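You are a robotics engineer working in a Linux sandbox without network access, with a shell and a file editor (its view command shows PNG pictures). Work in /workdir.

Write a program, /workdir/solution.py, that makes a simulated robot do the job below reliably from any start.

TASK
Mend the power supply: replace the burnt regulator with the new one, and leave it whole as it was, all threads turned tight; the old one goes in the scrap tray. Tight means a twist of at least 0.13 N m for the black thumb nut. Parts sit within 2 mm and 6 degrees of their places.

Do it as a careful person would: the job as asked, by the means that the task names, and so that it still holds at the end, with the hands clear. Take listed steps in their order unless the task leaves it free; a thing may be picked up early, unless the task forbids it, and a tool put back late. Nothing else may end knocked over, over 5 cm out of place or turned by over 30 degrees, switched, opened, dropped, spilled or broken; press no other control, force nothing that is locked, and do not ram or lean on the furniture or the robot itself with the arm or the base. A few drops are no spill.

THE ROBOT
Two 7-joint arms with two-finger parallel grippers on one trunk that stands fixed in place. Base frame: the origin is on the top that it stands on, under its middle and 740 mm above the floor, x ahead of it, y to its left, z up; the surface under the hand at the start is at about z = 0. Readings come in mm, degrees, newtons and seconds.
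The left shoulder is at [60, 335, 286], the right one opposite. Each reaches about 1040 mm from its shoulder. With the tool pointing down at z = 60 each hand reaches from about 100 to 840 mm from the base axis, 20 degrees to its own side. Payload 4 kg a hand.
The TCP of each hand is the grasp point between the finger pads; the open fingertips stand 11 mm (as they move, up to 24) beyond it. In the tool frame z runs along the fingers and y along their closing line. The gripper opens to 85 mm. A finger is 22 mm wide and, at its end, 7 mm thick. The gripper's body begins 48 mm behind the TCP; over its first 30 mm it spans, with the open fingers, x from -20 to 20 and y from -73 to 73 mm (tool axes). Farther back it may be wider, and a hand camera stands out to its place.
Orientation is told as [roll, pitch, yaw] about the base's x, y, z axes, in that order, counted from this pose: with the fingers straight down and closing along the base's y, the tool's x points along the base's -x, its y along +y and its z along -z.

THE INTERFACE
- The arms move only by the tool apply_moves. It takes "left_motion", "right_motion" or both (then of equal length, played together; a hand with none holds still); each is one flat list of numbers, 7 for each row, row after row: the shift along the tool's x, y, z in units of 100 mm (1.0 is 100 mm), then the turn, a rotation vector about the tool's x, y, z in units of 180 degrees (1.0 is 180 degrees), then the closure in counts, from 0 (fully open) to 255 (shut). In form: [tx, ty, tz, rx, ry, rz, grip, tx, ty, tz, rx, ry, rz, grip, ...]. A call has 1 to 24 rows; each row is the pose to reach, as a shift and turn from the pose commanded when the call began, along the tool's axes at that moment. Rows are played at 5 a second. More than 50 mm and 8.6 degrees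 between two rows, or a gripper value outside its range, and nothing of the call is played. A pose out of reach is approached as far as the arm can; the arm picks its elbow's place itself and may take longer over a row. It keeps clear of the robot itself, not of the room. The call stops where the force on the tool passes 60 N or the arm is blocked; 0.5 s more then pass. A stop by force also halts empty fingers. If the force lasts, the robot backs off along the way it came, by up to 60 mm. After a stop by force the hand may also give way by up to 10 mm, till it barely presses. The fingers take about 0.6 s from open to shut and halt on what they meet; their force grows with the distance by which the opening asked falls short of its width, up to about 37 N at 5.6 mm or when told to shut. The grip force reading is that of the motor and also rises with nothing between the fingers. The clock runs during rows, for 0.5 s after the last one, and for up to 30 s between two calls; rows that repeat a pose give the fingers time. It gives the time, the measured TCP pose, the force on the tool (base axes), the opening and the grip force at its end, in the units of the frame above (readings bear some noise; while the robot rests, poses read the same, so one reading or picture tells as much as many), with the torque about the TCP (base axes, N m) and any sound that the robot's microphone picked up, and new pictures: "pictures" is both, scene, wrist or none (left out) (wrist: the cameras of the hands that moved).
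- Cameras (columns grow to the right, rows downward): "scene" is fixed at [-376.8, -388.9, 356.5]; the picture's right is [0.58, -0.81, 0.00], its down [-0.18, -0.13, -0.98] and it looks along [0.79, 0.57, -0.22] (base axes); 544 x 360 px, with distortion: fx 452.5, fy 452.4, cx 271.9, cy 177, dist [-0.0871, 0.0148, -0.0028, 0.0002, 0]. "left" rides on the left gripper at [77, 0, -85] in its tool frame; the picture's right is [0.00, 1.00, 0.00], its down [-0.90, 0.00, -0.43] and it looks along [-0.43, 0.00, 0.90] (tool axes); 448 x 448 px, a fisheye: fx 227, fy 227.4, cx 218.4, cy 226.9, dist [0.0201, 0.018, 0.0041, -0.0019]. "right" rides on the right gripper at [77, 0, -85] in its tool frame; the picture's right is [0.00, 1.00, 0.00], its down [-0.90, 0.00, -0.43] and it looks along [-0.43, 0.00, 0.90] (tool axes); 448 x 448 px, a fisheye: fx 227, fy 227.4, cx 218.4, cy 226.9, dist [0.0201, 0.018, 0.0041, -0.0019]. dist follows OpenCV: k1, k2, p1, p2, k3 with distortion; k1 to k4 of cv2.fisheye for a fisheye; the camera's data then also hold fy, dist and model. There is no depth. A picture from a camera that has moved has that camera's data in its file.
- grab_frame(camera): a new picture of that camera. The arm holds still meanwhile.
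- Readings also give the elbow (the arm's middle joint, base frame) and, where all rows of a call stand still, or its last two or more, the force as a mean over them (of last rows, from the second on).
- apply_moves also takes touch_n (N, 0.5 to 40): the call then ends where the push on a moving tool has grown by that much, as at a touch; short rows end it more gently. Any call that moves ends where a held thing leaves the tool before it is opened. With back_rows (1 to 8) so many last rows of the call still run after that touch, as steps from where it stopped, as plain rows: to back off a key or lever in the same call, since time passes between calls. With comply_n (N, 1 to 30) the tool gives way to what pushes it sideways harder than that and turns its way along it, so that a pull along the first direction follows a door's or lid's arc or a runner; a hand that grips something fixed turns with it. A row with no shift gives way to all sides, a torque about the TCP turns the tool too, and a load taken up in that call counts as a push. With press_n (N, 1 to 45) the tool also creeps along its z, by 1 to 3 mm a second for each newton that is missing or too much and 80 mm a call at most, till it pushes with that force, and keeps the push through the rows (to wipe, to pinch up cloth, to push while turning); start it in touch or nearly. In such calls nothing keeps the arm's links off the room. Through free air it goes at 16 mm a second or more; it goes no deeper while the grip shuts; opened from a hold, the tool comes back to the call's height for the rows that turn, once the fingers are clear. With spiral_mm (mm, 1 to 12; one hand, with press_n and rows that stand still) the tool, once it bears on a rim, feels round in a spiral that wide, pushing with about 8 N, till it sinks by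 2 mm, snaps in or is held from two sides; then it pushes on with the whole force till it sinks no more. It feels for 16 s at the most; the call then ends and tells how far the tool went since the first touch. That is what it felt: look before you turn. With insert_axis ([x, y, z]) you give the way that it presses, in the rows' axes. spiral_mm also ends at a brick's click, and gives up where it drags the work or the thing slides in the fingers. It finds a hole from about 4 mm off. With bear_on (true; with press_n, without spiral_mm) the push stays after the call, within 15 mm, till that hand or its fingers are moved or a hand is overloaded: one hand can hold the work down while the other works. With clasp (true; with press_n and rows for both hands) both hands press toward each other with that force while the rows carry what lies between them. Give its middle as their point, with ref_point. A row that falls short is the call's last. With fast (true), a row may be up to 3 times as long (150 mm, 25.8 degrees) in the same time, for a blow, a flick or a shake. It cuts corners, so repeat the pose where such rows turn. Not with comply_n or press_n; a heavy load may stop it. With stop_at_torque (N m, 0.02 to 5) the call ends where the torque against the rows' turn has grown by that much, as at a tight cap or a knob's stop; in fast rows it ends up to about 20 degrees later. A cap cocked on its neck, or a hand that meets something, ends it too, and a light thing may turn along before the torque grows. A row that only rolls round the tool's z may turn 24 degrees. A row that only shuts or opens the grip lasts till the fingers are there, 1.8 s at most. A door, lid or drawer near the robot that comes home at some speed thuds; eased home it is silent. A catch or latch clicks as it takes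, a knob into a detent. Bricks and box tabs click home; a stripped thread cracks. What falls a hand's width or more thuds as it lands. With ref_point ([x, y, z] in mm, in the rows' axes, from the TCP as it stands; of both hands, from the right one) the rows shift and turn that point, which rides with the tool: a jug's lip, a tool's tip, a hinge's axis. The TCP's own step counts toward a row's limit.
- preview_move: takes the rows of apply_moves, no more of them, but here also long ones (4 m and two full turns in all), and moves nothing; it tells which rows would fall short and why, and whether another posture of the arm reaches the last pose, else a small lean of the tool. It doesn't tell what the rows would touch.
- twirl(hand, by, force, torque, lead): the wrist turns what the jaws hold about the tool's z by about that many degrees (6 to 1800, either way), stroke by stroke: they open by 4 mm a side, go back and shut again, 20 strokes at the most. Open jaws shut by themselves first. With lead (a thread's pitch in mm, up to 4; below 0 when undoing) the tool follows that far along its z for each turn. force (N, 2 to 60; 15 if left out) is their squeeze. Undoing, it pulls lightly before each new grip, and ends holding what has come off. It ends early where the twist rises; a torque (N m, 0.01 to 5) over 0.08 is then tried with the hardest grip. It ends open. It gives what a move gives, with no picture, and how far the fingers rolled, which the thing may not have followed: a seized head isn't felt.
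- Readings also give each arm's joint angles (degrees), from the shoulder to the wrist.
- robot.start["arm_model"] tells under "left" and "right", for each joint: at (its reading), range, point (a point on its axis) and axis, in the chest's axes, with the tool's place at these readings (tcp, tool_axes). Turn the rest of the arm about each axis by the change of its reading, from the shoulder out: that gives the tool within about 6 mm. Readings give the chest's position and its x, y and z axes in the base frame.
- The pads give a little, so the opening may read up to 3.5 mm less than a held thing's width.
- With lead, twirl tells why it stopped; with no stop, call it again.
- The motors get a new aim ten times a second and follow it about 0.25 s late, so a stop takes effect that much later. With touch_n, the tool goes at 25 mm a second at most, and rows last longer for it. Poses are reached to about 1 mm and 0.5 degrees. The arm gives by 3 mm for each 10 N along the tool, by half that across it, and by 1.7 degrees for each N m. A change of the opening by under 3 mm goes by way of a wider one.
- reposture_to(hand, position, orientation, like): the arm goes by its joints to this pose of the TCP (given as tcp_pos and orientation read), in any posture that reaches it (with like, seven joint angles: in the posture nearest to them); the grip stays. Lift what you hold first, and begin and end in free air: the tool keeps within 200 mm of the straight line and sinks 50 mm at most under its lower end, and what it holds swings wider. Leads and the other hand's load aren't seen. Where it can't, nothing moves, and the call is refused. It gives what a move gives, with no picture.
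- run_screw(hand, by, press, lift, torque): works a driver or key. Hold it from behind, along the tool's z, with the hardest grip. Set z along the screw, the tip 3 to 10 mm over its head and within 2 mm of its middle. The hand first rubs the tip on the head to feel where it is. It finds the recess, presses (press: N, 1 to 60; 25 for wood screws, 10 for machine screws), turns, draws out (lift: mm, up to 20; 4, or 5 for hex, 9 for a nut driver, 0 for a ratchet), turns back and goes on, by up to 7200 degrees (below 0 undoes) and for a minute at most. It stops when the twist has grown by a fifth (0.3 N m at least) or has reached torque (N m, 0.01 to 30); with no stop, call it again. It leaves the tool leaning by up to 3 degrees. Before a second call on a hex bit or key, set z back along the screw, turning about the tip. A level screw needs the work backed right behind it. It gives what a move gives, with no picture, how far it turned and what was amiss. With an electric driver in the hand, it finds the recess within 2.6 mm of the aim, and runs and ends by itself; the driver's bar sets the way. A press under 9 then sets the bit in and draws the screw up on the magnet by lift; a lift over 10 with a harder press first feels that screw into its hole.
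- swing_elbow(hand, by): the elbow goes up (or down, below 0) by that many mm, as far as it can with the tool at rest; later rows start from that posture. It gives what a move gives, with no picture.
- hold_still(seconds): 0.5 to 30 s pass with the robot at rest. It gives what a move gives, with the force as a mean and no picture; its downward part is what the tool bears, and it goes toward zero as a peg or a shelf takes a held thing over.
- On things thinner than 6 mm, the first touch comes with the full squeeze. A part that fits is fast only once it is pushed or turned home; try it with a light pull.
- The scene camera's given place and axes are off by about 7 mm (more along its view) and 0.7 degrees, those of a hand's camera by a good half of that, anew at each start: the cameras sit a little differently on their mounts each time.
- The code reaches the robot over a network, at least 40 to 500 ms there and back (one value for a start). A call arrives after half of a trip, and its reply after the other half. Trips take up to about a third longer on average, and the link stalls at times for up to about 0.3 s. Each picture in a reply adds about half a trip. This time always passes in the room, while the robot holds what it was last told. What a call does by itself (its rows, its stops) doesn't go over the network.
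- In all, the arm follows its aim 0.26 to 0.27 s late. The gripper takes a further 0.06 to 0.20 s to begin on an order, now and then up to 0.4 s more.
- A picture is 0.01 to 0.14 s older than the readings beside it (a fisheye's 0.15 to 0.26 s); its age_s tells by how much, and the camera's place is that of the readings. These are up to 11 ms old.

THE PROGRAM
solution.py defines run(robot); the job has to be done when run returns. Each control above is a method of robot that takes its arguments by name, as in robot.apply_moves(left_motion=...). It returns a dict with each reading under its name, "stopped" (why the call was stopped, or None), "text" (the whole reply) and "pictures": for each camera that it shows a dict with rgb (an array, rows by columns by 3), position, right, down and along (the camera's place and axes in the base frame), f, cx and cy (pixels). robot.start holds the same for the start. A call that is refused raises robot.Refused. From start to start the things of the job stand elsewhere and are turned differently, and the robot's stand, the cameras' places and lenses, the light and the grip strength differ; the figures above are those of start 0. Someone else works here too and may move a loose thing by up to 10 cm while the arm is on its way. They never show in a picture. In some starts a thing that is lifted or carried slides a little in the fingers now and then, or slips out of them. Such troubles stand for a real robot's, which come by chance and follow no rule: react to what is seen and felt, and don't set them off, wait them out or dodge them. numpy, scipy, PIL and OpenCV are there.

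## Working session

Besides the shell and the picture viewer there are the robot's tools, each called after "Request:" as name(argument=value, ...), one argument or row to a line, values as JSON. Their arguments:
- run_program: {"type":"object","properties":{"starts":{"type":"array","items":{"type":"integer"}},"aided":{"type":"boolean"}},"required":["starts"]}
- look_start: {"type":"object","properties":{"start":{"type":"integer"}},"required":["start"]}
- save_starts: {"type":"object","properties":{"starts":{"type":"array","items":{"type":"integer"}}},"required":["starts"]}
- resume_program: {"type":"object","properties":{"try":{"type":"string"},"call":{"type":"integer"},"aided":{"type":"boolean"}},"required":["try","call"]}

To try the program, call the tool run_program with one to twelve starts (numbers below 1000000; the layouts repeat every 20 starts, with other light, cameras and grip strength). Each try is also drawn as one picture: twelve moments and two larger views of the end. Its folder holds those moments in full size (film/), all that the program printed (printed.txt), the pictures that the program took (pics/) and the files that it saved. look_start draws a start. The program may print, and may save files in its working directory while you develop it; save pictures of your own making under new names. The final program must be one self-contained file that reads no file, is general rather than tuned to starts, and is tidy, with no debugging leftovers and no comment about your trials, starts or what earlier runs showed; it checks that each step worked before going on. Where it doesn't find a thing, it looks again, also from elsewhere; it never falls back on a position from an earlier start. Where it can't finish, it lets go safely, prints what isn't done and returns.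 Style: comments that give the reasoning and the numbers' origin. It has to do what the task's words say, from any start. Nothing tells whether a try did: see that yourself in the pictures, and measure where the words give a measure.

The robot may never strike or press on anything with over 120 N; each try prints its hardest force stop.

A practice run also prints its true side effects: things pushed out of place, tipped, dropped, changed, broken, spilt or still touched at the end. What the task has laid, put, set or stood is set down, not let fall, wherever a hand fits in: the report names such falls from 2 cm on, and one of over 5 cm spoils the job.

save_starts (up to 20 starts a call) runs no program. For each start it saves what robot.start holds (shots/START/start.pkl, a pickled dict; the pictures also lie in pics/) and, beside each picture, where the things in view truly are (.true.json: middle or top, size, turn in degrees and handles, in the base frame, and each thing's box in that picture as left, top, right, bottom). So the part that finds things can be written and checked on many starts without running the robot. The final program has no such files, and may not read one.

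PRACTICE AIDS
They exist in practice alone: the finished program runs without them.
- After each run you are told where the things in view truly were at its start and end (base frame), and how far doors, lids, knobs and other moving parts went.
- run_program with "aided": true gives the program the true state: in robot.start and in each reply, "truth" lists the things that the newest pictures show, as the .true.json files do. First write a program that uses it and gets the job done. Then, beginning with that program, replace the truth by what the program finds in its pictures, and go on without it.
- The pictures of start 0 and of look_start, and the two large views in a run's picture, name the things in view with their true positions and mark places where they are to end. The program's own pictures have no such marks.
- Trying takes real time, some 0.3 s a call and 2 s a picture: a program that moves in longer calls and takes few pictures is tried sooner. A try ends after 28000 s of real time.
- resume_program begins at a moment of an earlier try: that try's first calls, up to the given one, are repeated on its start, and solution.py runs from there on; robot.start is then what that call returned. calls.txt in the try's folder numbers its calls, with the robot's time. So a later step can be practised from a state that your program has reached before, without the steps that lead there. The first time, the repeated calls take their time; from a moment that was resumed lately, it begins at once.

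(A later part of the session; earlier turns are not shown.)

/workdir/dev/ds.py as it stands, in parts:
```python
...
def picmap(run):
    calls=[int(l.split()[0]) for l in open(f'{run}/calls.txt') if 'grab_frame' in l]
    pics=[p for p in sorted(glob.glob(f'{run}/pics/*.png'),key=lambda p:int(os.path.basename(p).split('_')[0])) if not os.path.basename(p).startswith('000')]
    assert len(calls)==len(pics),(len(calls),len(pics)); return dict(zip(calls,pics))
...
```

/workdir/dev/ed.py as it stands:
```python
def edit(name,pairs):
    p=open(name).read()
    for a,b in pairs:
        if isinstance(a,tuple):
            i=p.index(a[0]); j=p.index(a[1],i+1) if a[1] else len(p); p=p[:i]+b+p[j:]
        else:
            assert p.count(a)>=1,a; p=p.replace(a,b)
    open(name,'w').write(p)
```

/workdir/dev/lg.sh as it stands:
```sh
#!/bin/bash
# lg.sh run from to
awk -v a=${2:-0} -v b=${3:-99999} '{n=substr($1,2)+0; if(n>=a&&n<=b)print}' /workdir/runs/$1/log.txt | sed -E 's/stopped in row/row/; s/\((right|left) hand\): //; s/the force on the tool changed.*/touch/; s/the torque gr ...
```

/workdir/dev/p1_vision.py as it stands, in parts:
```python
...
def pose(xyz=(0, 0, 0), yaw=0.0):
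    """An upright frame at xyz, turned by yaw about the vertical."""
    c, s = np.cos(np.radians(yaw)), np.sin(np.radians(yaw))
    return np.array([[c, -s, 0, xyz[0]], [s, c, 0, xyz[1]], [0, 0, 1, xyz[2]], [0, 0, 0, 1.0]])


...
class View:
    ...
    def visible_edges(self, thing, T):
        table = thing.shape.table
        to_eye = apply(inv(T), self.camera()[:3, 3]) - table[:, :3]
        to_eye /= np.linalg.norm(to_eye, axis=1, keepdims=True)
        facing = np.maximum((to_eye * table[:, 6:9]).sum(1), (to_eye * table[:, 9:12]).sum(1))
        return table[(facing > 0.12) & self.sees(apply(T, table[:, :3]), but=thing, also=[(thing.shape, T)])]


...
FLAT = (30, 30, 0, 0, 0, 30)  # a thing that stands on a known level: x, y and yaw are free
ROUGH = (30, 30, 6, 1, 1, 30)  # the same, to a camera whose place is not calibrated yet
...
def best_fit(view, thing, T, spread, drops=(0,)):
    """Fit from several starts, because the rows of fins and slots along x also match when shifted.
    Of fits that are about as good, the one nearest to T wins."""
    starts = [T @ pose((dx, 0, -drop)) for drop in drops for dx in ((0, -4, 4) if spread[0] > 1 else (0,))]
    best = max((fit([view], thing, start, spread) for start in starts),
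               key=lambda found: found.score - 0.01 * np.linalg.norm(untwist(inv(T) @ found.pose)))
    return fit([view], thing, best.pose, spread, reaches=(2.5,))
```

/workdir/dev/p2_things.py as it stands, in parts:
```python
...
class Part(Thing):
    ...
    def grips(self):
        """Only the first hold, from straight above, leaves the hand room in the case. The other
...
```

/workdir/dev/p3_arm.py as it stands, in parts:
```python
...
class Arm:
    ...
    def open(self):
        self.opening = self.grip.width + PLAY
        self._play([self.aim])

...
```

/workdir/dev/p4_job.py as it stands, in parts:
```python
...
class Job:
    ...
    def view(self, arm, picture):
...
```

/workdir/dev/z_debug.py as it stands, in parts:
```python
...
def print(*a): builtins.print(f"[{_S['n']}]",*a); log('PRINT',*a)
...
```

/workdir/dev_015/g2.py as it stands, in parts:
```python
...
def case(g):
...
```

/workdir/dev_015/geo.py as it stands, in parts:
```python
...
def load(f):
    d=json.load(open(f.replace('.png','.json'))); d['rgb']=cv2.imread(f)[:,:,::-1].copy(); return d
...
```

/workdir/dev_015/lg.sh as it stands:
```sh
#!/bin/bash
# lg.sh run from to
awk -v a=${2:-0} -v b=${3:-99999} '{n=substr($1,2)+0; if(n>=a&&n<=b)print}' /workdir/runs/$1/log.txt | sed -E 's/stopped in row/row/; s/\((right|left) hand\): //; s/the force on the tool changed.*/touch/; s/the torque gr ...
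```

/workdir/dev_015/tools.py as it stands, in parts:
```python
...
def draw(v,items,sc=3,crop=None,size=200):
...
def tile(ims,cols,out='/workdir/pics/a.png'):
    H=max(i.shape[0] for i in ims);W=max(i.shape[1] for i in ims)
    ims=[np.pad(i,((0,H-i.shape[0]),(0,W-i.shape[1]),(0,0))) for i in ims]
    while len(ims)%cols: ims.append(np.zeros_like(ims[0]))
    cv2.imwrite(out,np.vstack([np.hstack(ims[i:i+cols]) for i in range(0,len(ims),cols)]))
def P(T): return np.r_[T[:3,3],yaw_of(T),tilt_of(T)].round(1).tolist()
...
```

Request:
run_program(
  starts=[0,3,5,9,10,14,15,18],
  aided=true,
)

```text
start 0: the program ran to its end; ended at 1063 s after 667 calls; force stops 0; side effects: none; picture: runs/016_start0/film.png
truly, at the start (base frame, mm): power supply case middle [285.0, 149.0, 55.0], turned -100.0 degrees; regulator middle [160.0, 57.0, 7.0], turned 171.0 degrees; supply cover middle [290.0, 148.0, 84.0], turned -100.0 degrees; black thumb nut middle [299.0, 199.0, 109.0], turned -100.0 degrees; black thumb nut middle [282.0, 96.0, 109.0], turned -100.0 degrees; scrap tray top [307.0, -84.0, 4.0], turned -44.0 degrees; oscilloscope scale knob middle [574.0, 531.0, 115.0], turned to 0.0 degrees (shut 0.0, open 270.0); oscilloscope time knob middle [576.0, 489.0, 115.0], turned to 0.0 degrees (shut 0.0, open 270.0); oscilloscope level knob middle [575.0, 511.0, 72.0], turned to 0.0 degrees (shut 0.0, open 270.0); scrap tray middle [307.0, -84.0, 13.0], turned -44.0 degrees; fifth socket switch middle [756.0, 435.0, 337.0], turned to -7.0 degrees (shut -7.0, open 7.0); power supply leaflet middle [565.0, 116.0, 133.0], turned -93.0 degrees; sixth socket switch middle [756.0, 405.0, 337.0], turned to 7.0 degrees (shut -7.0, open 7.0);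 oscilloscope middle [644.0, 620.0, 80.0], turned -87.0 degrees; oscilloscope power button middle [569.0, 741.0, 19.0], slid to -0.0 (shut 0.0, open 2.0); tool box lid middle [613.0, -380.0, 167.0], turned to -0.0 degrees (shut 0.0, open 105.0)
truly, at the end (base frame, mm): power supply case middle [285.0, 148.0, 55.0], turned -99.0 degrees; regulator middle [291.0, 147.0, 55.0], turned -99.0 degrees; supply cover middle [291.0, 146.0, 84.0], turned -99.0 degrees; black thumb nut middle [300.0, 198.0, 109.0], turned -73.0 degrees; black thumb nut middle [283.0, 95.0, 109.0], turned -94.0 degrees; burnt regulator middle [305.0, -87.0, 11.0], turned -133.0 degrees; scrap tray top [307.0, -84.0, 4.0], turned -44.0 degrees; power supply leaflet middle [565.0, 116.0, 133.0], turned -93.0 degrees; oscilloscope scale knob middle [574.0, 531.0, 115.0], turned to 0.0 degrees (shut 0.0, open 270.0); oscilloscope time knob middle [576.0, 489.0, 115.0], turned to 0.0 degrees (shut 0.0, open 270.0); oscilloscope level knob middle [575.0, 511.0, 72.0], turned to 0.0 degrees (shut 0.0, open 270.0); scrap tray middle [307.0, -84.0, 13.0], turned -44.0 degrees; oscilloscope middle [644.0, 620.0, 80.0], turned -87.0 degrees
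truly, parts that move: oscilloscope scale knob turns from 0 (shut) to 270 (open) degrees: 0 at the start, 0 to 0 on the way, 0 at the end; oscilloscope time knob turns from 0 (shut) to 270 (open) degrees: 0 at the start, 0 to 0 on the way, 0 at the end; oscilloscope level knob turns from 0 (shut) to 270 (open) degrees: 0 at the start, 0 to 0 on the way, 0 at the end; fifth socket switch turns from -7 (shut) to 7 (open) degrees: -7 at the start, -7 to -7 on the way, -7 at the end; sixth socket switch turns from -7 (shut) to 7 (open) degrees: 7 at the start, 7 to 7 on the way, 7 at the end; oscilloscope power button slides from 0 (shut) to 2 (open) mm: -0 at the start, -0 to -0 on the way, -0 at the end; tool box lid turns from 0 (shut) to 105 (open) degrees: -0 at the start, -0 to -0 on the way, -0 at the end
[18] Trying again: the power supply was not where it was last seen.
[33] Trying again: the power supply was not where it was last seen.
[48] Trying again: the power supply was not where it was last seen.
[64] Trying again: the power supply was not where it was last seen.
[79] Trying again: the power supply was not where it was last seen.
[94] Trying again: the power supply was not where it was last seen.
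[109] Trying again: the power supply was not where it was last seen.
[666] Done: the new regulator is in, the supply is closed, and the burnt one is in the scrap tray.

start 3: the program ran to its end; ended at 999 s after 612 calls; force stops 0; side effects: none; picture: runs/016_start3/film.png
truly, at the start (base frame, mm): power supply case middle [235.0, 141.0, 55.0], turned -119.0 degrees; regulator middle [264.0, -29.0, 7.0], turned -117.0 degrees; supply cover middle [241.0, 138.0, 84.0], turned -119.0 degrees; black thumb nut middle [266.0, 184.0, 109.0], turned -119.0 degrees; black thumb nut middle [215.0, 93.0, 109.0], turned -119.0 degrees; scrap tray top [384.0, -160.0, 4.0], turned -90.0 degrees; power supply leaflet middle [625.0, 53.0, 133.0], turned -88.0 degrees; scrap tray middle [384.0, -160.0, 13.0], turned -90.0 degrees; oscilloscope time knob middle [626.0, 489.0, 115.0], turned to 0.0 degrees (shut 0.0, open 270.0); oscilloscope scale knob middle [624.0, 531.0, 115.0], turned to 0.0 degrees (shut 0.0, open 270.0)
truly, at the end (base frame, mm): power supply case middle [234.0, 142.0, 55.0], turned -119.0 degrees; regulator middle [239.0, 140.0, 55.0], turned -119.0 degrees; supply cover middle [239.0, 139.0, 84.0], turned -119.0 degrees; black thumb nut middle [264.0, 185.0, 109.0], turned -159.0 degrees; black thumb nut middle [213.0, 94.0, 109.0], turned -157.0 degrees; burnt regulator middle [382.0, -167.0, 11.0], turned -136.0 degrees; scrap tray top [384.0, -160.0, 4.0], turned -90.0 degrees; power supply leaflet middle [625.0, 53.0, 133.0], turned -88.0 degrees
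truly, parts that move: oscilloscope time knob turns from 0 (shut) to 270 (open) degrees: 0 at the start, 0 to 0 on the way, 0 at the end; oscilloscope scale knob turns from 0 (shut) to 270 (open) degrees: 0 at the start, 0 to 0 on the way, 0 at the end; oscilloscope level knob turns from 0 (shut) to 270 (open) degrees: 0 at the start, 0 to 0 on the way, 0 at the end; tool box lid turns from 0 (shut) to 105 (open) degrees: -0 at the start, -0 to -0 on the way, -0 at the end
[384] Trying again: the power supply was not where it was last seen.
[419] Trying again: the power supply was not where it was last seen.
[551] Trying again: the power supply was not where it was last seen.
[611] Done: the new regulator is in, the supply is closed, and the burnt one is in the scrap tray.

start 5: the program ran to its end; ended at 1004 s after 570 calls; force stops 0; side effects: none; picture: runs/016_start5/film.png
truly, at the start (base frame, mm): power supply case middle [445.0, 241.0, 55.0], turned -76.0 degrees; regulator middle [279.0, -47.0, 7.0], turned 174.0 degrees; supply cover middle [450.0, 243.0, 84.0], turned -76.0 degrees; black thumb nut middle [438.0, 293.0, 109.0], turned -76.0 degrees; black thumb nut middle [463.0, 192.0, 109.0], turned -76.0 degrees; scrap tray top [413.0, -37.0, 4.0], turned 170.0 degrees; oscilloscope time knob middle [676.0, 539.0, 115.0], turned to 0.0 degrees (shut 0.0, open 270.0); oscilloscope scale knob middle [674.0, 581.0, 115.0], turned to 0.0 degrees (shut 0.0, open 270.0); oscilloscope level knob middle [675.0, 561.0, 72.0], turned to 0.0 degrees (shut 0.0, open 270.0); scrap tray middle [413.0, -37.0, 13.0], turned 170.0 degrees; power supply leaflet middle [684.0, 161.0, 133.0], turned -82.0 degrees; oscilloscope middle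 [744.0, 670.0, 80.0], turned -87.0 degrees
truly, at the end (base frame, mm): power supply case middle [444.0, 242.0, 55.0], turned -76.0 degrees; supply cover middle [450.0, 244.0, 84.0], turned -76.0 degrees; black thumb nut middle [438.0, 294.0, 109.0], turned 60.0 degrees; black thumb nut middle [463.0, 193.0, 109.0], turned -168.0 degrees; burnt regulator middle [414.0, -36.0, 11.0], turned -54.0 degrees; scrap tray top [413.0, -37.0, 4.0], turned 170.0 degrees; power supply leaflet middle [684.0, 161.0, 133.0], turned -82.0 degrees; oscilloscope time knob middle [676.0, 539.0, 115.0], turned to 0.0 degrees (shut 0.0, open 270.0); oscilloscope scale knob middle [674.0, 581.0, 115.0], turned to 0.0 degrees (shut 0.0, open 270.0); oscilloscope level knob middle [675.0, 561.0, 72.0], turned to 0.0 degrees (shut 0.0, open 270.0); scrap tray middle [413.0, -37.0, 13.0], turned 170.0 degrees
truly, parts that move: oscilloscope time knob turns from 0 (shut) to 270 (open) degrees: 0 at the start, 0 to 0 on the way, 0 at the end; oscilloscope scale knob turns from 0 (shut) to 270 (open) degrees: 0 at the start, 0 to 0 on the way, 0 at the end; oscilloscope level knob turns from 0 (shut) to 270 (open) degrees: 0 at the start, 0 to 0 on the way, 0 at the end; tool box lid turns from 0 (shut) to 105 (open) degrees: -0 at the start, -0 to -0 on the way, -0 at the end; sixth socket switch turns from -7 (shut) to 7 (open) degrees: 7 at the start, 7 to 7 on the way, 7 at the end; fifth socket switch turns from -7 (shut) to 7 (open) degrees: -7 at the start, -7 to -7 on the way, -7 at the end; oscilloscope power button slides from 0 (shut) to 2 (open) mm: -0 at the start, -0 to -0 on the way, -0 at the end
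[338] Trying again: the fan has moved.
[345] Trying again: the fan was not where it was last seen.
[569] Done: the new regulator is in, the supply is closed, and the burnt one is in the scrap tray.

start 9: the program ran to its end; ended at 1061 s after 581 calls; force stops 0; side effects: none; picture: runs/016_start9/film.png
truly, at the start (base frame, mm): power supply case middle [304.0, -57.0, 55.0], turned 10.0 degrees; regulator middle [71.0, -80.0, 7.0], turned -17.0 degrees; supply cover middle [303.0, -51.0, 84.0], turned 10.0 degrees; black thumb nut middle [252.0, -61.0, 109.0], turned 10.0 degrees; black thumb nut middle [354.0, -42.0, 109.0], turned 10.0 degrees; scrap tray top [16.0, 160.0, 4.0], turned 90.0 degrees
truly, at the end (base frame, mm): power supply case middle [305.0, -58.0, 55.0], turned 10.0 degrees; regulator middle [304.0, -52.0, 55.0], turned 10.0 degrees; supply cover middle [304.0, -52.0, 84.0], turned 10.0 degrees; black thumb nut middle [253.0, -61.0, 109.0], turned 17.0 degrees; black thumb nut middle [355.0, -43.0, 109.0], turned -23.0 degrees; burnt regulator middle [11.0, 159.0, 11.0], turned 89.0 degrees; scrap tray top [16.0, 160.0, 4.0], turned 90.0 degrees; scrap tray middle [16.0, 160.0, 13.0], turned 90.0 degrees
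truly, parts that move: tool box lid turns from 0 (shut) to 105 (open) degrees: -0 at the start, -0 to -0 on the way, -0 at the end
[297] Trying again: the new regulator needs another grip.
[580] Done: the new regulator is in, the supply is closed, and the burnt one is in the scrap tray.

start 10: the program ran to its end; ended at 1137 s after 797 calls; force stops 0; side effects: none; picture: runs/016_start10/film.png
truly, at the start (base frame, mm): power supply case middle [133.0, 130.0, 55.0], turned -105.0 degrees; regulator middle [277.0, -248.0, 7.0], turned -89.0 degrees; supply cover middle [139.0, 129.0, 84.0], turned -105.0 degrees; black thumb nut middle [153.0, 179.0, 109.0], turned -105.0 degrees; black thumb nut middle [126.0, 79.0, 109.0], turned -105.0 degrees; scrap tray top [282.0, -105.0, 4.0], turned 54.0 degrees; oscilloscope scale knob middle [574.0, 481.0, 115.0], turned to 0.0 degrees (shut 0.0, open 270.0); oscilloscope time knob middle [576.0, 439.0, 115.0], turned to 0.0 degrees (shut 0.0, open 270.0); oscilloscope level knob middle [575.0, 461.0, 72.0], turned to 0.0 degrees (shut 0.0, open 270.0); oscilloscope middle [644.0, 570.0, 80.0], turned -87.0 degrees; oscilloscope power button middle [569.0, 691.0, 19.0], slid to -0.0 (shut 0.0, open 2.0); power supply leaflet middle [593.0, 49.0, 133.0], turned -89.0 degrees; scrap tray middle [282.0, -105.0, 13.0], turned 54.0 degrees; fifth socket switch middle [756.0, 385.0, 337.0], turned to -7.0 degrees (shut -7.0, open 7.0)
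truly, at the end (base frame, mm): power supply case middle [134.0, 130.0, 55.0], turned -105.0 degrees; supply cover middle [140.0, 128.0, 84.0], turned -105.0 degrees; black thumb nut middle [263.0, 235.0, 6.0], turned -72.0 degrees; black thumb nut middle [126.0, 78.0, 109.0], turned -145.0 degrees; burnt regulator middle [286.0, -104.0, 11.0], turned -126.0 degrees; scrap tray top [282.0, -105.0, 4.0], turned 54.0 degrees; oscilloscope time knob middle [576.0, 439.0, 115.0], turned to 0.0 degrees (shut 0.0, open 270.0); oscilloscope level knob middle [575.0, 461.0, 72.0], turned to 0.0 degrees (shut 0.0, open 270.0); power supply leaflet middle [593.0, 49.0, 133.0], turned -89.0 degrees; oscilloscope middle [644.0, 570.0, 80.0], turned -87.0 degrees; scrap tray middle [282.0, -105.0, 13.0], turned 54.0 degrees
truly, parts that move: oscilloscope scale knob turns from 0 (shut) to 270 (open) degrees: 0 at the start, 0 to 0 on the way, 0 at the end; oscilloscope time knob turns from 0 (shut) to 270 (open) degrees: 0 at the start, 0 to 0 on the way, 0 at the end; oscilloscope level knob turns from 0 (shut) to 270 (open) degrees: 0 at the start, 0 to 0 on the way, 0 at the end; oscilloscope power button slides from 0 (shut) to 2 (open) mm: -0 at the start, -0 to -0 on the way, -0 at the end; fifth socket switch turns from -7 (shut) to 7 (open) degrees: -7 at the start, -7 to -7 on the way, -7 at the end; tool box lid turns from 0 (shut) to 105 (open) degrees: -0 at the start, -0 to -0 on the way, -0 at the end
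[269] Trying again: the new regulator slipped out.
[306] Trying again: the new regulator does not sit right.
[338] Trying again: the new regulator does not sit right.
[368] Trying again: the new regulator does not sit right.
[398] Trying again: the new regulator does not sit right.
[430] Trying again: the new regulator does not sit right.
[460] Trying again: the new regulator does not sit right.
[695] Trying again: the power supply was not where it was last seen.
[705] Trying again: the power supply was not where it was last seen.
[715] Trying again: the power supply was not where it was last seen.
[725] Trying again: the power supply was not where it was last seen.
[735] Trying again: the power supply was not where it was last seen.
[745] Trying again: the power supply was not where it was last seen.
[755] Trying again: the power supply was not where it was last seen.
[765] Trying again: the power supply was not where it was last seen.
[775] Trying again: the power supply was not where it was last seen.
[785] Trying again: the power supply was not where it was last seen.
[785] Stopped: the step went wrong ten times. Not done: screw the second nut tight.

start 14: the program ran to its end; ended at 501 s after 257 calls; force stops 0; side effects: none; picture: runs/016_start14/film.png
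truly, at the start (base frame, mm): power supply case middle [245.0, -73.0, 55.0], turned -107.0 degrees; regulator middle [112.0, -34.0, 7.0], turned -154.0 degrees; supply cover middle [250.0, -75.0, 84.0], turned -107.0 degrees; black thumb nut middle [265.0, -25.0, 109.0], turned -107.0 degrees; black thumb nut middle [236.0, -125.0, 109.0], turned -107.0 degrees; scrap tray top [384.0, -260.0, 4.0], turned -90.0 degrees; power supply leaflet middle [600.0, 69.0, 133.0], turned -109.0 degrees; tool box lid middle [663.0, -480.0, 167.0], turned to -0.0 degrees (shut 0.0, open 105.0); tool box middle [664.0, -480.0, 62.0], turned -92.0 degrees; oscilloscope time knob middle [626.0, 389.0, 115.0], turned to 0.0 degrees (shut 0.0, open 270.0); scrap tray middle [384.0, -260.0, 13.0], turned -90.0 degrees; oscilloscope scale knob middle [624.0, 431.0, 115.0], turned to 0.0 degrees (shut 0.0, open 270.0); oscilloscope level knob middle [625.0, 411.0, 72.0], turned to 0.0 degrees (shut 0.0, open 270.0)
truly, at the end (base frame, mm): power supply case middle [245.0, -73.0, 55.0], turned -107.0 degrees; regulator middle [112.0, -34.0, 7.0], turned -154.0 degrees; heat sink middle [250.0, -75.0, 76.0], turned -107.0 degrees; cooling fan middle [250.0, -74.0, 91.0], turned -108.0 degrees; supply cover middle [158.0, 139.0, 36.0], turned 60.0 degrees; black thumb nut middle [240.0, 92.0, 6.0], turned -26.0 degrees; black thumb nut middle [325.0, 69.0, 6.0], turned -47.0 degrees; scrap tray top [384.0, -260.0, 4.0], turned -90.0 degrees; oscilloscope time knob middle [626.0, 389.0, 115.0], turned to 0.0 degrees (shut 0.0, open 270.0); oscilloscope scale knob middle [624.0, 431.0, 115.0], turned to 0.0 degrees (shut 0.0, open 270.0); oscilloscope level knob middle [625.0, 411.0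, 72.0], turned to 0.0 degrees (shut 0.0, open 270.0); power supply leaflet middle [600.0, 69.0, 133.0], turned -109.0 degrees; tool box lid middle [663.0, -480.0, 167.0], turned to -0.0 degrees (shut 0.0, open 105.0); oscilloscope middle [694.0, 520.0, 80.0], turned -87.0 degrees
truly, parts that move: tool box lid turns from 0 (shut) to 105 (open) degrees: -0 at the start, -0 to -0 on the way, -0 at the end; oscilloscope time knob turns from 0 (shut) to 270 (open) degrees: 0 at the start, 0 to 0 on the way, 0 at the end; oscilloscope scale knob turns from 0 (shut) to 270 (open) degrees: 0 at the start, 0 to 0 on the way, 0 at the end; oscilloscope level knob turns from 0 (shut) to 270 (open) degrees: 0 at the start, 0 to 0 on the way, 0 at the end; oscilloscope power button slides from 0 (shut) to 2 (open) mm: -0 at the start, -0 to -0 on the way, -0 at the end; sixth socket switch turns from -7 (shut) to 7 (open) degrees: 7 at the start, 7 to 7 on the way, 7 at the end
[204] Trying again: the fan slipped out.
[257] Stopped: the fan is nowhere to be seen. Not done: take off the fan; take off the heat sink; put the burnt regulator in the scrap tray; fit the new regulator; fit the heat sink; fit the fan; fit the cover; screw the first nut tight; screw the second nut tight.

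start 15: the program ran to its end; ended at 1071 s after 597 calls; force stops 0; side effects: none; picture: runs/016_start15/film.png
truly, at the start (base frame, mm): power supply case middle [384.0, 237.0, 55.0], turned -110.0 degrees; regulator middle [311.0, 10.0, 7.0], turned -171.0 degrees; supply cover middle [389.0, 235.0, 84.0], turned -110.0 degrees; black thumb nut middle [407.0, 284.0, 109.0], turned -110.0 degrees; black thumb nut middle [372.0, 186.0, 109.0], turned -110.0 degrees; scrap tray top [384.0, -110.0, 4.0], turned -90.0 degrees; scrap tray middle [384.0, -110.0, 13.0], turned -90.0 degrees; oscilloscope time knob middle [626.0, 539.0, 115.0], turned to 0.0 degrees (shut 0.0, open 270.0); oscilloscope scale knob middle [624.0, 581.0, 115.0], turned to 0.0 degrees (shut 0.0, open 270.0); oscilloscope level knob middle [625.0, 561.0, 72.0], turned to 0.0 degrees (shut 0.0, open 270.0); power supply leaflet middle [657.0, 145.0, 133.0], turned -93.0 degrees
truly, at the end (base frame, mm): power supply case middle [383.0, 238.0, 55.0], turned -109.0 degrees; supply cover middle [389.0, 236.0, 84.0], turned -109.0 degrees; black thumb nut middle [406.0, 285.0, 109.0], turned -148.0 degrees; black thumb nut middle [372.0, 187.0, 109.0], turned 79.0 degrees; burnt regulator middle [387.0, -113.0, 11.0], turned 132.0 degrees; scrap tray top [384.0, -110.0, 4.0], turned -90.0 degrees; power supply leaflet middle [657.0, 145.0, 133.0], turned -93.0 degrees; oscilloscope time knob middle [626.0, 539.0, 115.0], turned to 0.0 degrees (shut 0.0, open 270.0); oscilloscope scale knob middle [624.0, 581.0, 115.0], turned to 0.0 degrees (shut 0.0, open 270.0); oscilloscope level knob middle [625.0, 561.0, 72.0], turned to 0.0 degrees (shut 0.0, open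 270.0)
truly, parts that move: oscilloscope time knob turns from 0 (shut) to 270 (open) degrees: 0 at the start, 0 to 0 on the way, 0 at the end; oscilloscope scale knob turns from 0 (shut) to 270 (open) degrees: 0 at the start, 0 to 0 on the way, 0 at the end; oscilloscope level knob turns from 0 (shut) to 270 (open) degrees: 0 at the start, 0 to 0 on the way, 0 at the end; tool box lid turns from 0 (shut) to 105 (open) degrees: -0 at the start, -0 to -0 on the way, -0 at the end
[327] Trying again: the heat sink does not sit right.
[350] Trying again: the heat sink needs another grip.
[596] Done: the new regulator is in, the supply is closed, and the burnt one is in the scrap tray.

start 18: the program ran to its end; ended at 1001 s after 536 calls; force stops 0; side effects: none; picture: runs/016_start18/film.png
truly, at the start (base frame, mm): power supply case middle [216.0, 98.0, 55.0], turned -125.0 degrees; regulator middle [117.0, -113.0, 7.0], turned -24.0 degrees; supply cover middle [221.0, 95.0, 84.0], turned -125.0 degrees; black thumb nut middle [251.0, 137.0, 109.0], turned -125.0 degrees; black thumb nut middle [191.0, 52.0, 109.0], turned -125.0 degrees; scrap tray top [267.0, -104.0, 4.0], turned -90.0 degrees; oscilloscope time knob middle [576.0, 489.0, 115.0], turned to 0.0 degrees (shut 0.0, open 270.0); oscilloscope scale knob middle [574.0, 531.0, 115.0], turned to 0.0 degrees (shut 0.0, open 270.0); oscilloscope level knob middle [575.0, 511.0, 72.0], turned to 0.0 degrees (shut 0.0, open 270.0); fifth socket switch middle [756.0, 435.0, 337.0], turned to -7.0 degrees (shut -7.0, open 7.0); sixth socket switch middle [756.0, 405.0, 337.0], turned to 7.0 degrees (shut -7.0, open 7.0); oscilloscope middle [644.0, 620.0, 80.0], turned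 -87.0 degrees; scrap tray middle [267.0, -104.0, 13.0], turned -90.0 degrees; power supply leaflet middle [565.0, 135.0, 133.0], turned -100.0 degrees; tool box lid middle [613.0, -380.0, 167.0], turned to -0.0 degrees (shut 0.0, open 105.0)
truly, at the end (base frame, mm): power supply case middle [215.0, 99.0, 55.0], turned -124.0 degrees; supply cover middle [220.0, 95.0, 84.0], turned -124.0 degrees; black thumb nut middle [250.0, 138.0, 109.0], turned -170.0 degrees; black thumb nut middle [191.0, 53.0, 109.0], turned -116.0 degrees; burnt regulator middle [269.0, -104.0, 11.0], turned -45.0 degrees; scrap tray top [267.0, -104.0, 4.0], turned -90.0 degrees; scrap tray middle [267.0, -104.0, 13.0], turned -90.0 degrees; power supply leaflet middle [565.0, 135.0, 133.0], turned -100.0 degrees; tool box lid middle [613.0, -380.0, 167.0], turned to -0.0 degrees (shut 0.0, open 105.0)
truly, parts that move: oscilloscope time knob turns from 0 (shut) to 270 (open) degrees: 0 at the start, 0 to 0 on the way, 0 at the end; oscilloscope scale knob turns from 0 (shut) to 270 (open) degrees: 0 at the start, 0 to 0 on the way, 0 at the end; oscilloscope level knob turns from 0 (shut) to 270 (open) degrees: 0 at the start, 0 to 0 on the way, 0 at the end; fifth socket switch turns from -7 (shut) to 7 (open) degrees: -7 at the start, -7 to -7 on the way, -7 at the end; sixth socket switch turns from -7 (shut) to 7 (open) degrees: 7 at the start, 7 to 7 on the way, 7 at the end; tool box lid turns from 0 (shut) to 105 (open) degrees: -0 at the start, -0 to -0 on the way, -0 at the end
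[535] Done: the new regulator is in, the supply is closed, and the burnt one is in the scrap tray.
```

```bash
cd /workdir; tail -qn1 runs/016_*/log.txt
```

```text
[667 1063] END real 1294
[797 1137] END real 1468
[257 501] END real 647
[597 1070] END real 1291
[536 1001] END real 1268
[612 998] END real 1269
[570 1004] END real 1256
[581 1061] END real 1323
```

```bash
cd /workdir; L=dev/lg.sh; echo S0; $L 016_start0 0 35; $L 016_start0 108 132; echo S3;  $L 016_start3 374 390; $L 016_start3 410 421;  $L 016_start3 540 552; echo S10; $L 016_start10 255 308; $L 016_start10 686 707; echo S14; $L 016_start14 195 222; echo S15; $L 016_start15 310 352
```

```text
S0
[0 0] STEP 0 look over the bench real 0
[0 0]  spot power supply True 291.9 141.9 0.0 80.3 0.0 
[0 0]  spot new regulator True 161.3 49.9 0.0 171.2 0.0 
[0 0]  spot scrap tray True 308.4 -90.9 0.0 136.2 0.0 
[2 9]  parked left
[8 18]  track power supply True 0.82 296.0 148.6 0.0 80.2 0.0 TRUE [290.9 148. ] z0.0 y-100.0 t0
[13 24]  track power supply False 0.54 296.0 148.6 0.0 80.2 0.0 TRUE [290.9 148. ] z0.0 y-100.0 t0
[13 24]  spot power supply False 296.0 148.6 0.0 80.2 0.0 TRUE [290.9 148. ] z0.0 y-100.0 t0
[18 29]  track power supply True 0.87 292.9 151.4 0.0 80.4 0.0 TRUE [290.9 148. ] z0.0 y-100.0 t0
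[18 29] PRINT Trying again: the power supply was not where it was last seen.
[18 29] STEP 0 look over the bench real 35
[23 33]  track power supply True 0.83 295.7 148.8 0.0 80.2 0.0 TRUE [290.9 148. ] z0.0 y-100.0 t0
[28 38]  track power supply False 0.52 295.7 148.8 0.0 80.2 0.0 TRUE [290.9 148. ] z0.0 y-100.0 t0
[28 38]  spot power supply False 295.7 148.8 0.0 80.2 0.0 TRUE [290.9 148. ] z0.0 y-100.0 t0
[33 43]  track power supply True 0.84 292.7 151.3 0.0 80.5 0.0 TRUE [290.9 148. ] z0.0 y-100.0 t0
[33 43] PRINT Trying again: the power supply was not where it was last seen.
[33 43] STEP 0 look over the bench real 53
[109 116]  track power supply True 0.84 292.9 151.9 0.0 80.3 0.0 TRUE [290.9 148. ] z0.0 y-100.0 t0
[109 116] PRINT Trying again: the power supply was not where it was last seen.
[109 116] STEP 0 look over the bench real 143
[114 120]  track power supply True 0.83 295.6 148.8 0.0 80.2 0.0 TRUE [290.9 148. ] z0.0 y-100.0 t0
[119 126]  track power supply False 0.54 295.6 148.8 0.0 80.2 0.0 TRUE [290.9 148. ] z0.0 y-100.0 t0
[124 132]  track power supply True 0.80 286.4 146.6 0.0 80.4 0.0 TRUE [290.9 148. ] z0.0 y-100.0 t0
[129 138]  track power supply True 0.84 290.3 142.1 0.0 80.2 0.0 TRUE [290.9 148. ] z0.0 y-100.0 t0
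[129 138]  calibrated right [ 3.77  2.42  2.27  0.33  0.28 -0.18] 291.2 147.2 0.0 80.5 0.0 [0.82, 0.83, 0.81, 0.84]
[129 138] STEP 1 take off the first nut real 167
[130 138]  stroke 130
S3
[375 598]  measure cover 0.65 held [ 0.3  0.2 81.4] 238.8 139.6 48.8 -119.2 0.1 TRUE [239. 139.] z48.0 y-119.0 t1
[379 601]  track power supply False 0.60 238.9 139.4 0.0 -119.1 0.0 TRUE [240.2 138.1] z0.0 y-119.0 t0
[379 601]  spot power supply False 238.9 139.4 0.0 -119.1 0.0 TRUE [240.2 138.1] z0.0 y-119.0 t0
[384 609]  track power supply True 0.87 238.9 139.3 0.0 -119.1 0.0 TRUE [240.2 138.1] z0.0 y-119.0 t0
[384 609] PRINT Trying again: the power supply was not where it was last seen.
[384 609] STEP 10 fit the cover real 771
[389 617]  track cover True 0.83 239.2 139.1 48.6 -119.0 0.1 TRUE [240. 139.] z48.0 y-119.0 t0
[410 639]  measure cover 0.70 held [-0.7  0.5 81.7] 240.1 139.1 48.4 -119.1 0.3 TRUE [240. 139.] z48.0 y-119.0 t0
[414 642]  track power supply False 0.60 239.2 139.3 0.0 -119.0 0.0 TRUE [240.2 138.1] z0.0 y-119.0 t0
[414 642]  spot power supply False 239.2 139.3 0.0 -119.0 0.0 TRUE [240.2 138.1] z0.0 y-119.0 t0
[419 651]  track power supply True 0.89 238.7 139.2 0.0 -119.1 0.0 TRUE [240.2 138.1] z0.0 y-119.0 t0
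[419 651] PRINT Trying again: the power supply was not where it was last seen.
[419 651] STEP 10 fit the cover real 826
[542 860]  stroke 130
[546 864]  track power supply False 0.59 238.1 139.1 0.0 -119.6 0.0 TRUE [239.2 138. ] z0.0 y-120.0 t0
[546 864]  spot power supply False 238.1 139.1 0.0 -119.6 0.0 TRUE [239.2 138. ] z0.0 y-120.0 t0
[551 869]  track power supply True 0.84 238.1 139.1 0.0 -119.4 0.0 TRUE [239.2 138. ] z0.0 y-120.0 t0
[551 869] PRINT Trying again: the power supply was not where it was last seen.
[551 869] STEP 12 screw the second nut tight real 1098
[552 869]  stroke 130
S10
[257 460]  track burnt regulator True 1.00 286.8 -104.2 4.0 -126.5 0.0 TRUE [ 286. -104.] z4.0 y-126.0 t0
[257 460] STEP 7 fit the new regulator real 626
[262 465]  track new regulator True 1.00 277.7 -248.3 0.0 -89.8 0.0 TRUE [ 277. -248.] z0.0 y-89.0 t0
[265 471]  track new regulator True 0.95 277.6 -248.9 0.0 -89.4 0.0 TRUE [ 277. -248.] z0.0 y-89.0 t0
[268 475]  hold new regulator right 277.9 -249.6 30.1 -89.3 179.9 turn 69 held [ 0.7  0.  30.1] gap 36.0 F [0.2, -0.7, -0.1]
[269 478]   move {} [277.9, -247.3, 146.9] [0.2, 0.0, -89.2] F [-0.6, -0.2, 1.1] T [0.0, -0.01, 0.02] gap 0.2 row 12 the held thing left the tool; the commanded
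[269 478] PRINT Trying again: the new regulator slipped out.
[269 478] STEP 7 fit the new regulator real 644
[275 485]  track new regulator False 0.95 278.0 -246.6 116.8 -89.2 0.2 TRUE [ 292. -244.] z0.0 y-70.0 t0
[275 485]  spot new regulator True 293.4 -244.2 0.0 -70.5 0.0 TRUE [ 292. -244.] z0.0 y-70.0 t0
[280 496]  track new regulator True 1.00 293.3 -244.2 0.0 -70.3 0.0 TRUE [ 292. -244.] z0.0 y-70.0 t0
[283 502]  track new regulator True 1.00 293.4 -245.0 0.0 -70.8 0.0 TRUE [ 292. -244.] z0.0 y-70.0 t0
[286 506]  hold new regulator right 293.9 -244.9 29.8 -70.6 179.6 turn 88 held [-0.1  0.  29.8] gap 36.0 F [-0.2, -0.3, 0.5]
[294 515]  track power supply True 0.99 140.6 127.7 0.0 -105.0 0.0 TRUE [139.8 128.4] z0.0 y-105.0 t0
[294 515]  measure new regulator 0.88 held [ 1.1  0.  29.7] 141.9 129.0 135.8 -105.4 0.3 TRUE [142. 129.] z135.0 y-105.0 t1
[298 521]  track power supply True 0.90 140.7 127.4 0.0 -105.0 0.0 TRUE [139.8 128.4] z0.0 y-105.0 t0
[298 521]  measure new regulator 0.98 held [ 0.3  0.7 29.9] 140.4 125.0 61.7 -105.0 0.1 TRUE [140. 126.] z62.0 y-105.0 t0
[300 525]   move {'touch_n': 4} [139.7, 126.9, 78.0] [0.3, 0.2, -104.8] F [-1.0, 0.2, 1.2] T [0.06, 0.01, 0.04] gap 36.0 row 7 touch
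[302 526]  measure new regulator 0.92 held [ 0.3  0.7 30.4] 140.7 127.1 47.6 -105.0 0.3 TRUE [140. 129.] z48.0 y-105.0 t1
[306 529]  track power supply True 0.96 140.6 127.9 0.0 -105.0 0.0 TRUE [139.8 128.4] z0.0 y-105.0 t0
[306 529] PRINT Trying again: the new regulator does not sit right.
[306 529] STEP 7 fit the new regulator real 699
[686 1039]  stroke 130
[690 1043]  track power supply False 0.59 141.3 127.8 0.0 -105.2 0.0 TRUE [139.8 128.4] z0.0 y-105.0 t0
[690 1043]  spot power supply False 141.3 127.8 0.0 -105.2 0.0 TRUE [139.8 128.4] z0.0 y-105.0 t0
[695 1047]  track power supply True 0.75 140.6 127.6 0.0 -105.0 0.0 TRUE [139.8 128.4] z0.0 y-105.0 t0
[695 1047] PRINT Trying again: the power supply was not where it was last seen.
[695 1047] STEP 12 screw the second nut tight real 1334
[696 1047]  stroke 130
[700 1050]  track power supply False 0.60 140.6 127.6 0.0 -105.0 0.0 TRUE [139.8 128.4] z0.0 y-105.0 t0
[700 1050]  spot power supply False 140.6 127.6 0.0 -105.0 0.0 TRUE [139.8 128.4] z0.0 y-105.0 t0
[705 1055]  track power supply True 0.76 140.7 127.8 0.0 -105.0 0.0 TRUE [139.8 128.4] z0.0 y-105.0 t0
[705 1055] PRINT Trying again: the power supply was not where it was last seen.
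[705 1055] STEP 12 screw the second nut tight real 1346
[706 1055]  stroke 130
S14
[197 405]  track power supply True 0.85 249.0 -73.8 0.0 -107.6 0.0 TRUE [250.7 -74.8] z0.0 y-107.0 t0
[200 409]  track power supply True 0.88 249.3 -73.8 0.0 -107.8 0.0 TRUE [250.7 -74.8] z0.0 y-107.0 t0
[203 414]  hold fan right 250.1 -73.8 107.4 -108.1 179.7 turn 18 held [-0.2  0.  24.4] gap 50.0 F [-0.3, -0.3, 2.5]
[204 416]   move {} [249.4, -73.2, 158.9] [0.1, 0.1, -108.0] F [0.6, -1.0, 0.2] T [-0.01, 0.02, 0.0] gap 0.2 row 6 the held thing left the tool; the commanded 
[204 416] PRINT Trying again: the fan slipped out.
[204 416] STEP 4 take off the fan real 545
[209 421]  track fan False 0.88 249.4 -73.3 134.5 -108.0 0.2 TRUE [250. -74.] z83.0 y-108.0 t0
[209 421]  spot fan False 249.4 -73.3 134.5 -108.0 0.2 TRUE [250. -74.] z83.0 y-108.0 t0
[214 430]  track fan False 0.24 249.4 -73.3 134.5 -108.0 0.2 TRUE [250. -74.] z83.0 y-108.0 t0
[214 430]  spot fan False 249.4 -73.3 134.5 -108.0 0.2 TRUE [250. -74.] z83.0 y-108.0 t0
[219 437]  track fan False 0.23 249.4 -73.3 134.5 -108.0 0.2 TRUE [250. -74.] z83.0 y-108.0 t0
[219 437]  spot fan False 249.4 -73.3 134.5 -108.0 0.2 TRUE [250. -74.] z83.0 y-108.0 t0
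S15
[312 564]  track power supply True 0.95 388.3 234.3 0.0 -110.1 0.0 TRUE [388.6 234.9] z0.0 y-110.0 t0
[312 564]  measure heat sink 0.83 held [ 1.  -0.4 22.2] 388.3 235.8 136.7 -110.0 0.0 TRUE [389. 236.] z135.0 y-110.0 t0
[316 570]  track power supply True 0.98 388.7 234.1 0.0 -109.9 0.0 TRUE [388.6 234.9] z0.0 y-110.0 t0
[316 570]  measure heat sink 0.90 held [ 0.9  0.  22.8] 388.8 233.7 83.9 -110.2 0.0 TRUE [389. 234.] z82.0 y-110.0 t0
[318 573]   move {'touch_n': 4} [389.0, 233.0, 97.3] [0.0, -0.1, -109.9] F [-0.8, 1.1, -0.6] T [0.02, 0.01, -0.02] gap 50.1 row 4 touch
[320 574]  measure heat sink 0.88 held [ 0.9  0.  22.5] 389.3 233.8 74.9 -110.3 0.0 TRUE [389. 234.] z74.0 y-110.0 t0
[321 578]   move {'press_n': 10, 'spiral_mm': 4} [388.9, 233.6, 85.9] [0.0, -0.1, -110.0] F [-0.5, 0.9, 0.5] T [-0.01, 0.05, -0.01] gap 50.1 row 3 it sank and bears again, or is held from two  the lef
[323 578]  measure heat sink 0.86 held [ 0.9  0.  22. ] 389.3 234.4 63.9 -110.3 0.0 TRUE [389. 234.] z62.0 y-110.0 t0
[327 582]  track power supply True 1.00 388.5 234.0 0.0 -110.0 0.0 TRUE [388.6 234.9] z0.0 y-110.0 t0
[327 582] PRINT Trying again: the heat sink does not sit right.
[327 582] STEP 8 fit the heat sink real 709
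[332 589]  track heat sink True 0.93 389.3 233.9 62.8 -109.7 0.3 TRUE [389. 234.] z62.0 y-110.0 t0
[335 592]  track heat sink True 0.90 388.9 234.5 62.6 -109.8 0.9 TRUE [389. 234.] z62.0 y-110.0 t0
[338 598]  hold heat sink left 390.7 234.3 94.8 160.1 179.4 turn -3 held [-1.4  0.  32.2] gap 50.1 F [-1.9, 0.0, 11.5]
[340 600]  free_spot 336.0 20.0 0.0 -150.0 0.0
[344 605]  measure heat sink 0.72 held [-1.4 -0.  32.1] 336.7 19.8 134.7 -149.8 0.1 TRUE [337.  20.] z133.0 y-150.0 t1
[346 614]   move {'touch_n': 4} [336.5, 19.6, 33.4] [-0.2, 0.3, 120.3] F [0.6, 1.1, 0.1] T [0.03, 0.0, -0.02] gap 50.1 row 8 touch
[350 618]  track heat sink True 0.94 335.9 19.4 0.0 -150.1 0.0 TRUE [336.  20.] z0.0 y-150.0 t0
[350 618] PRINT Trying again: the heat sink needs another grip.
[350 618] STEP 8 fit the heat sink real 747
```

```bash
cd /workdir/dev; cat > lk.py <<'E'
from tools import *
import pickle
from ds import picmap
class FakeRobot:
    start={f'{s}_{k}':v for s in('left','right') for k,v in dict(tcp_pos=[0,0,0],orientation=[0,0,0],finger_gap=85).items()}
NAMES={'power supply':'power supply case','new regulator':'regulator','cover':'supply cover','fan':'cooling fan','first nut':'black thumb nut','second nut':'black thumb nut'}
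def looks(run):
    run=run if '/' in run else '/workdir/runs/'+run
    out={}; f=open(run+'/looks.pkl','rb'); pm=picmap(run)
    while True:
        try: d=pickle.load(f)
        except EOFError: break
        d['file']=pm[d['n']]; d['run']=os.path.basename(run); out[d['n']]=d
    return out
def rebuild(d,mount=None):
    job=Job(FakeRobot()); a=job.arm=next(a for a in job.arms if a.side==d['side'])
    a.tool,a.gap,a.mount,a.mat,a.held,a.calibrated=d['tool'],d['gap'],np.array(d['mount'] if mount is None else mount,float),d['mat'],d['held'],d['calibrated']
    job.by={t.name:t for t in (job.case,job.tray,*job.parts)}
    for n,(p,s,l) in d['things'].items():
        t=job.by[n]; t.pose=p; t.lost=l
        if s is not None: t.seated=s
    a.part=job.by[d['part']] if d['part'] else None
    if a.part: a.grip=a.part.grips()[0]
    job.case.rebuild(); return job,job.view(a,load(d['file']))
def truth(d,name,near=None):
    c=[t for t in d['truth'] if t['name']==NAMES.get(name,name) and 'centre' in t]
    if not c: return None
    t=c[0] if near is None else min(c,key=lambda t:np.hypot(*(near[:2,3]-t['centre'][:2])))
    T=pose((*t['centre'][:2],t['foot_top_z'][0]),t['yaw'])
    return T@pose((0,6,0)) if name=='power supply' else T
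E
cat > t6.py <<'E'
from lk import *
ims=[]
for run,n in (('016_start0',13),('016_start3',379),('016_start3',546),('016_start10',690)):
    d=looks(run)[n]; job,v=rebuild(d)
    if run=='016_start3' and n==379: job.by['cover'].pose=None; job.by['cover'].seated=True; job.case.rebuild(); v.hiders.pop(job.by['cover'])
    f=best_fit(v,job.case,job.case.pose,FLAT if v.mount.any() else ROUGH); print(run,n,P(f.pose),f.score,len(v.visible_edges(job.case,f.pose)))
    ims.append(draw(v,[(job.case,f.pose@pose((0,0,0)))],sc=3,size=270))
tile(ims,2)
E
python3 t6.py
```

```text
016_start0 13 [295.2, 151.4, 1.4, 80.1, 0.4] 0.5351681957186545 327
016_start3 379 [239.2, 139.1, 0.0, -119.1, 0.0] 0.8137651821862348 247
016_start3 546 [238.1, 138.9, 0.0, -119.4, 0.0] 0.5909090909090909 132
016_start10 690 [140.7, 127.8, 0.0, -105.0, 0.0] 0.594059405940594 202
```

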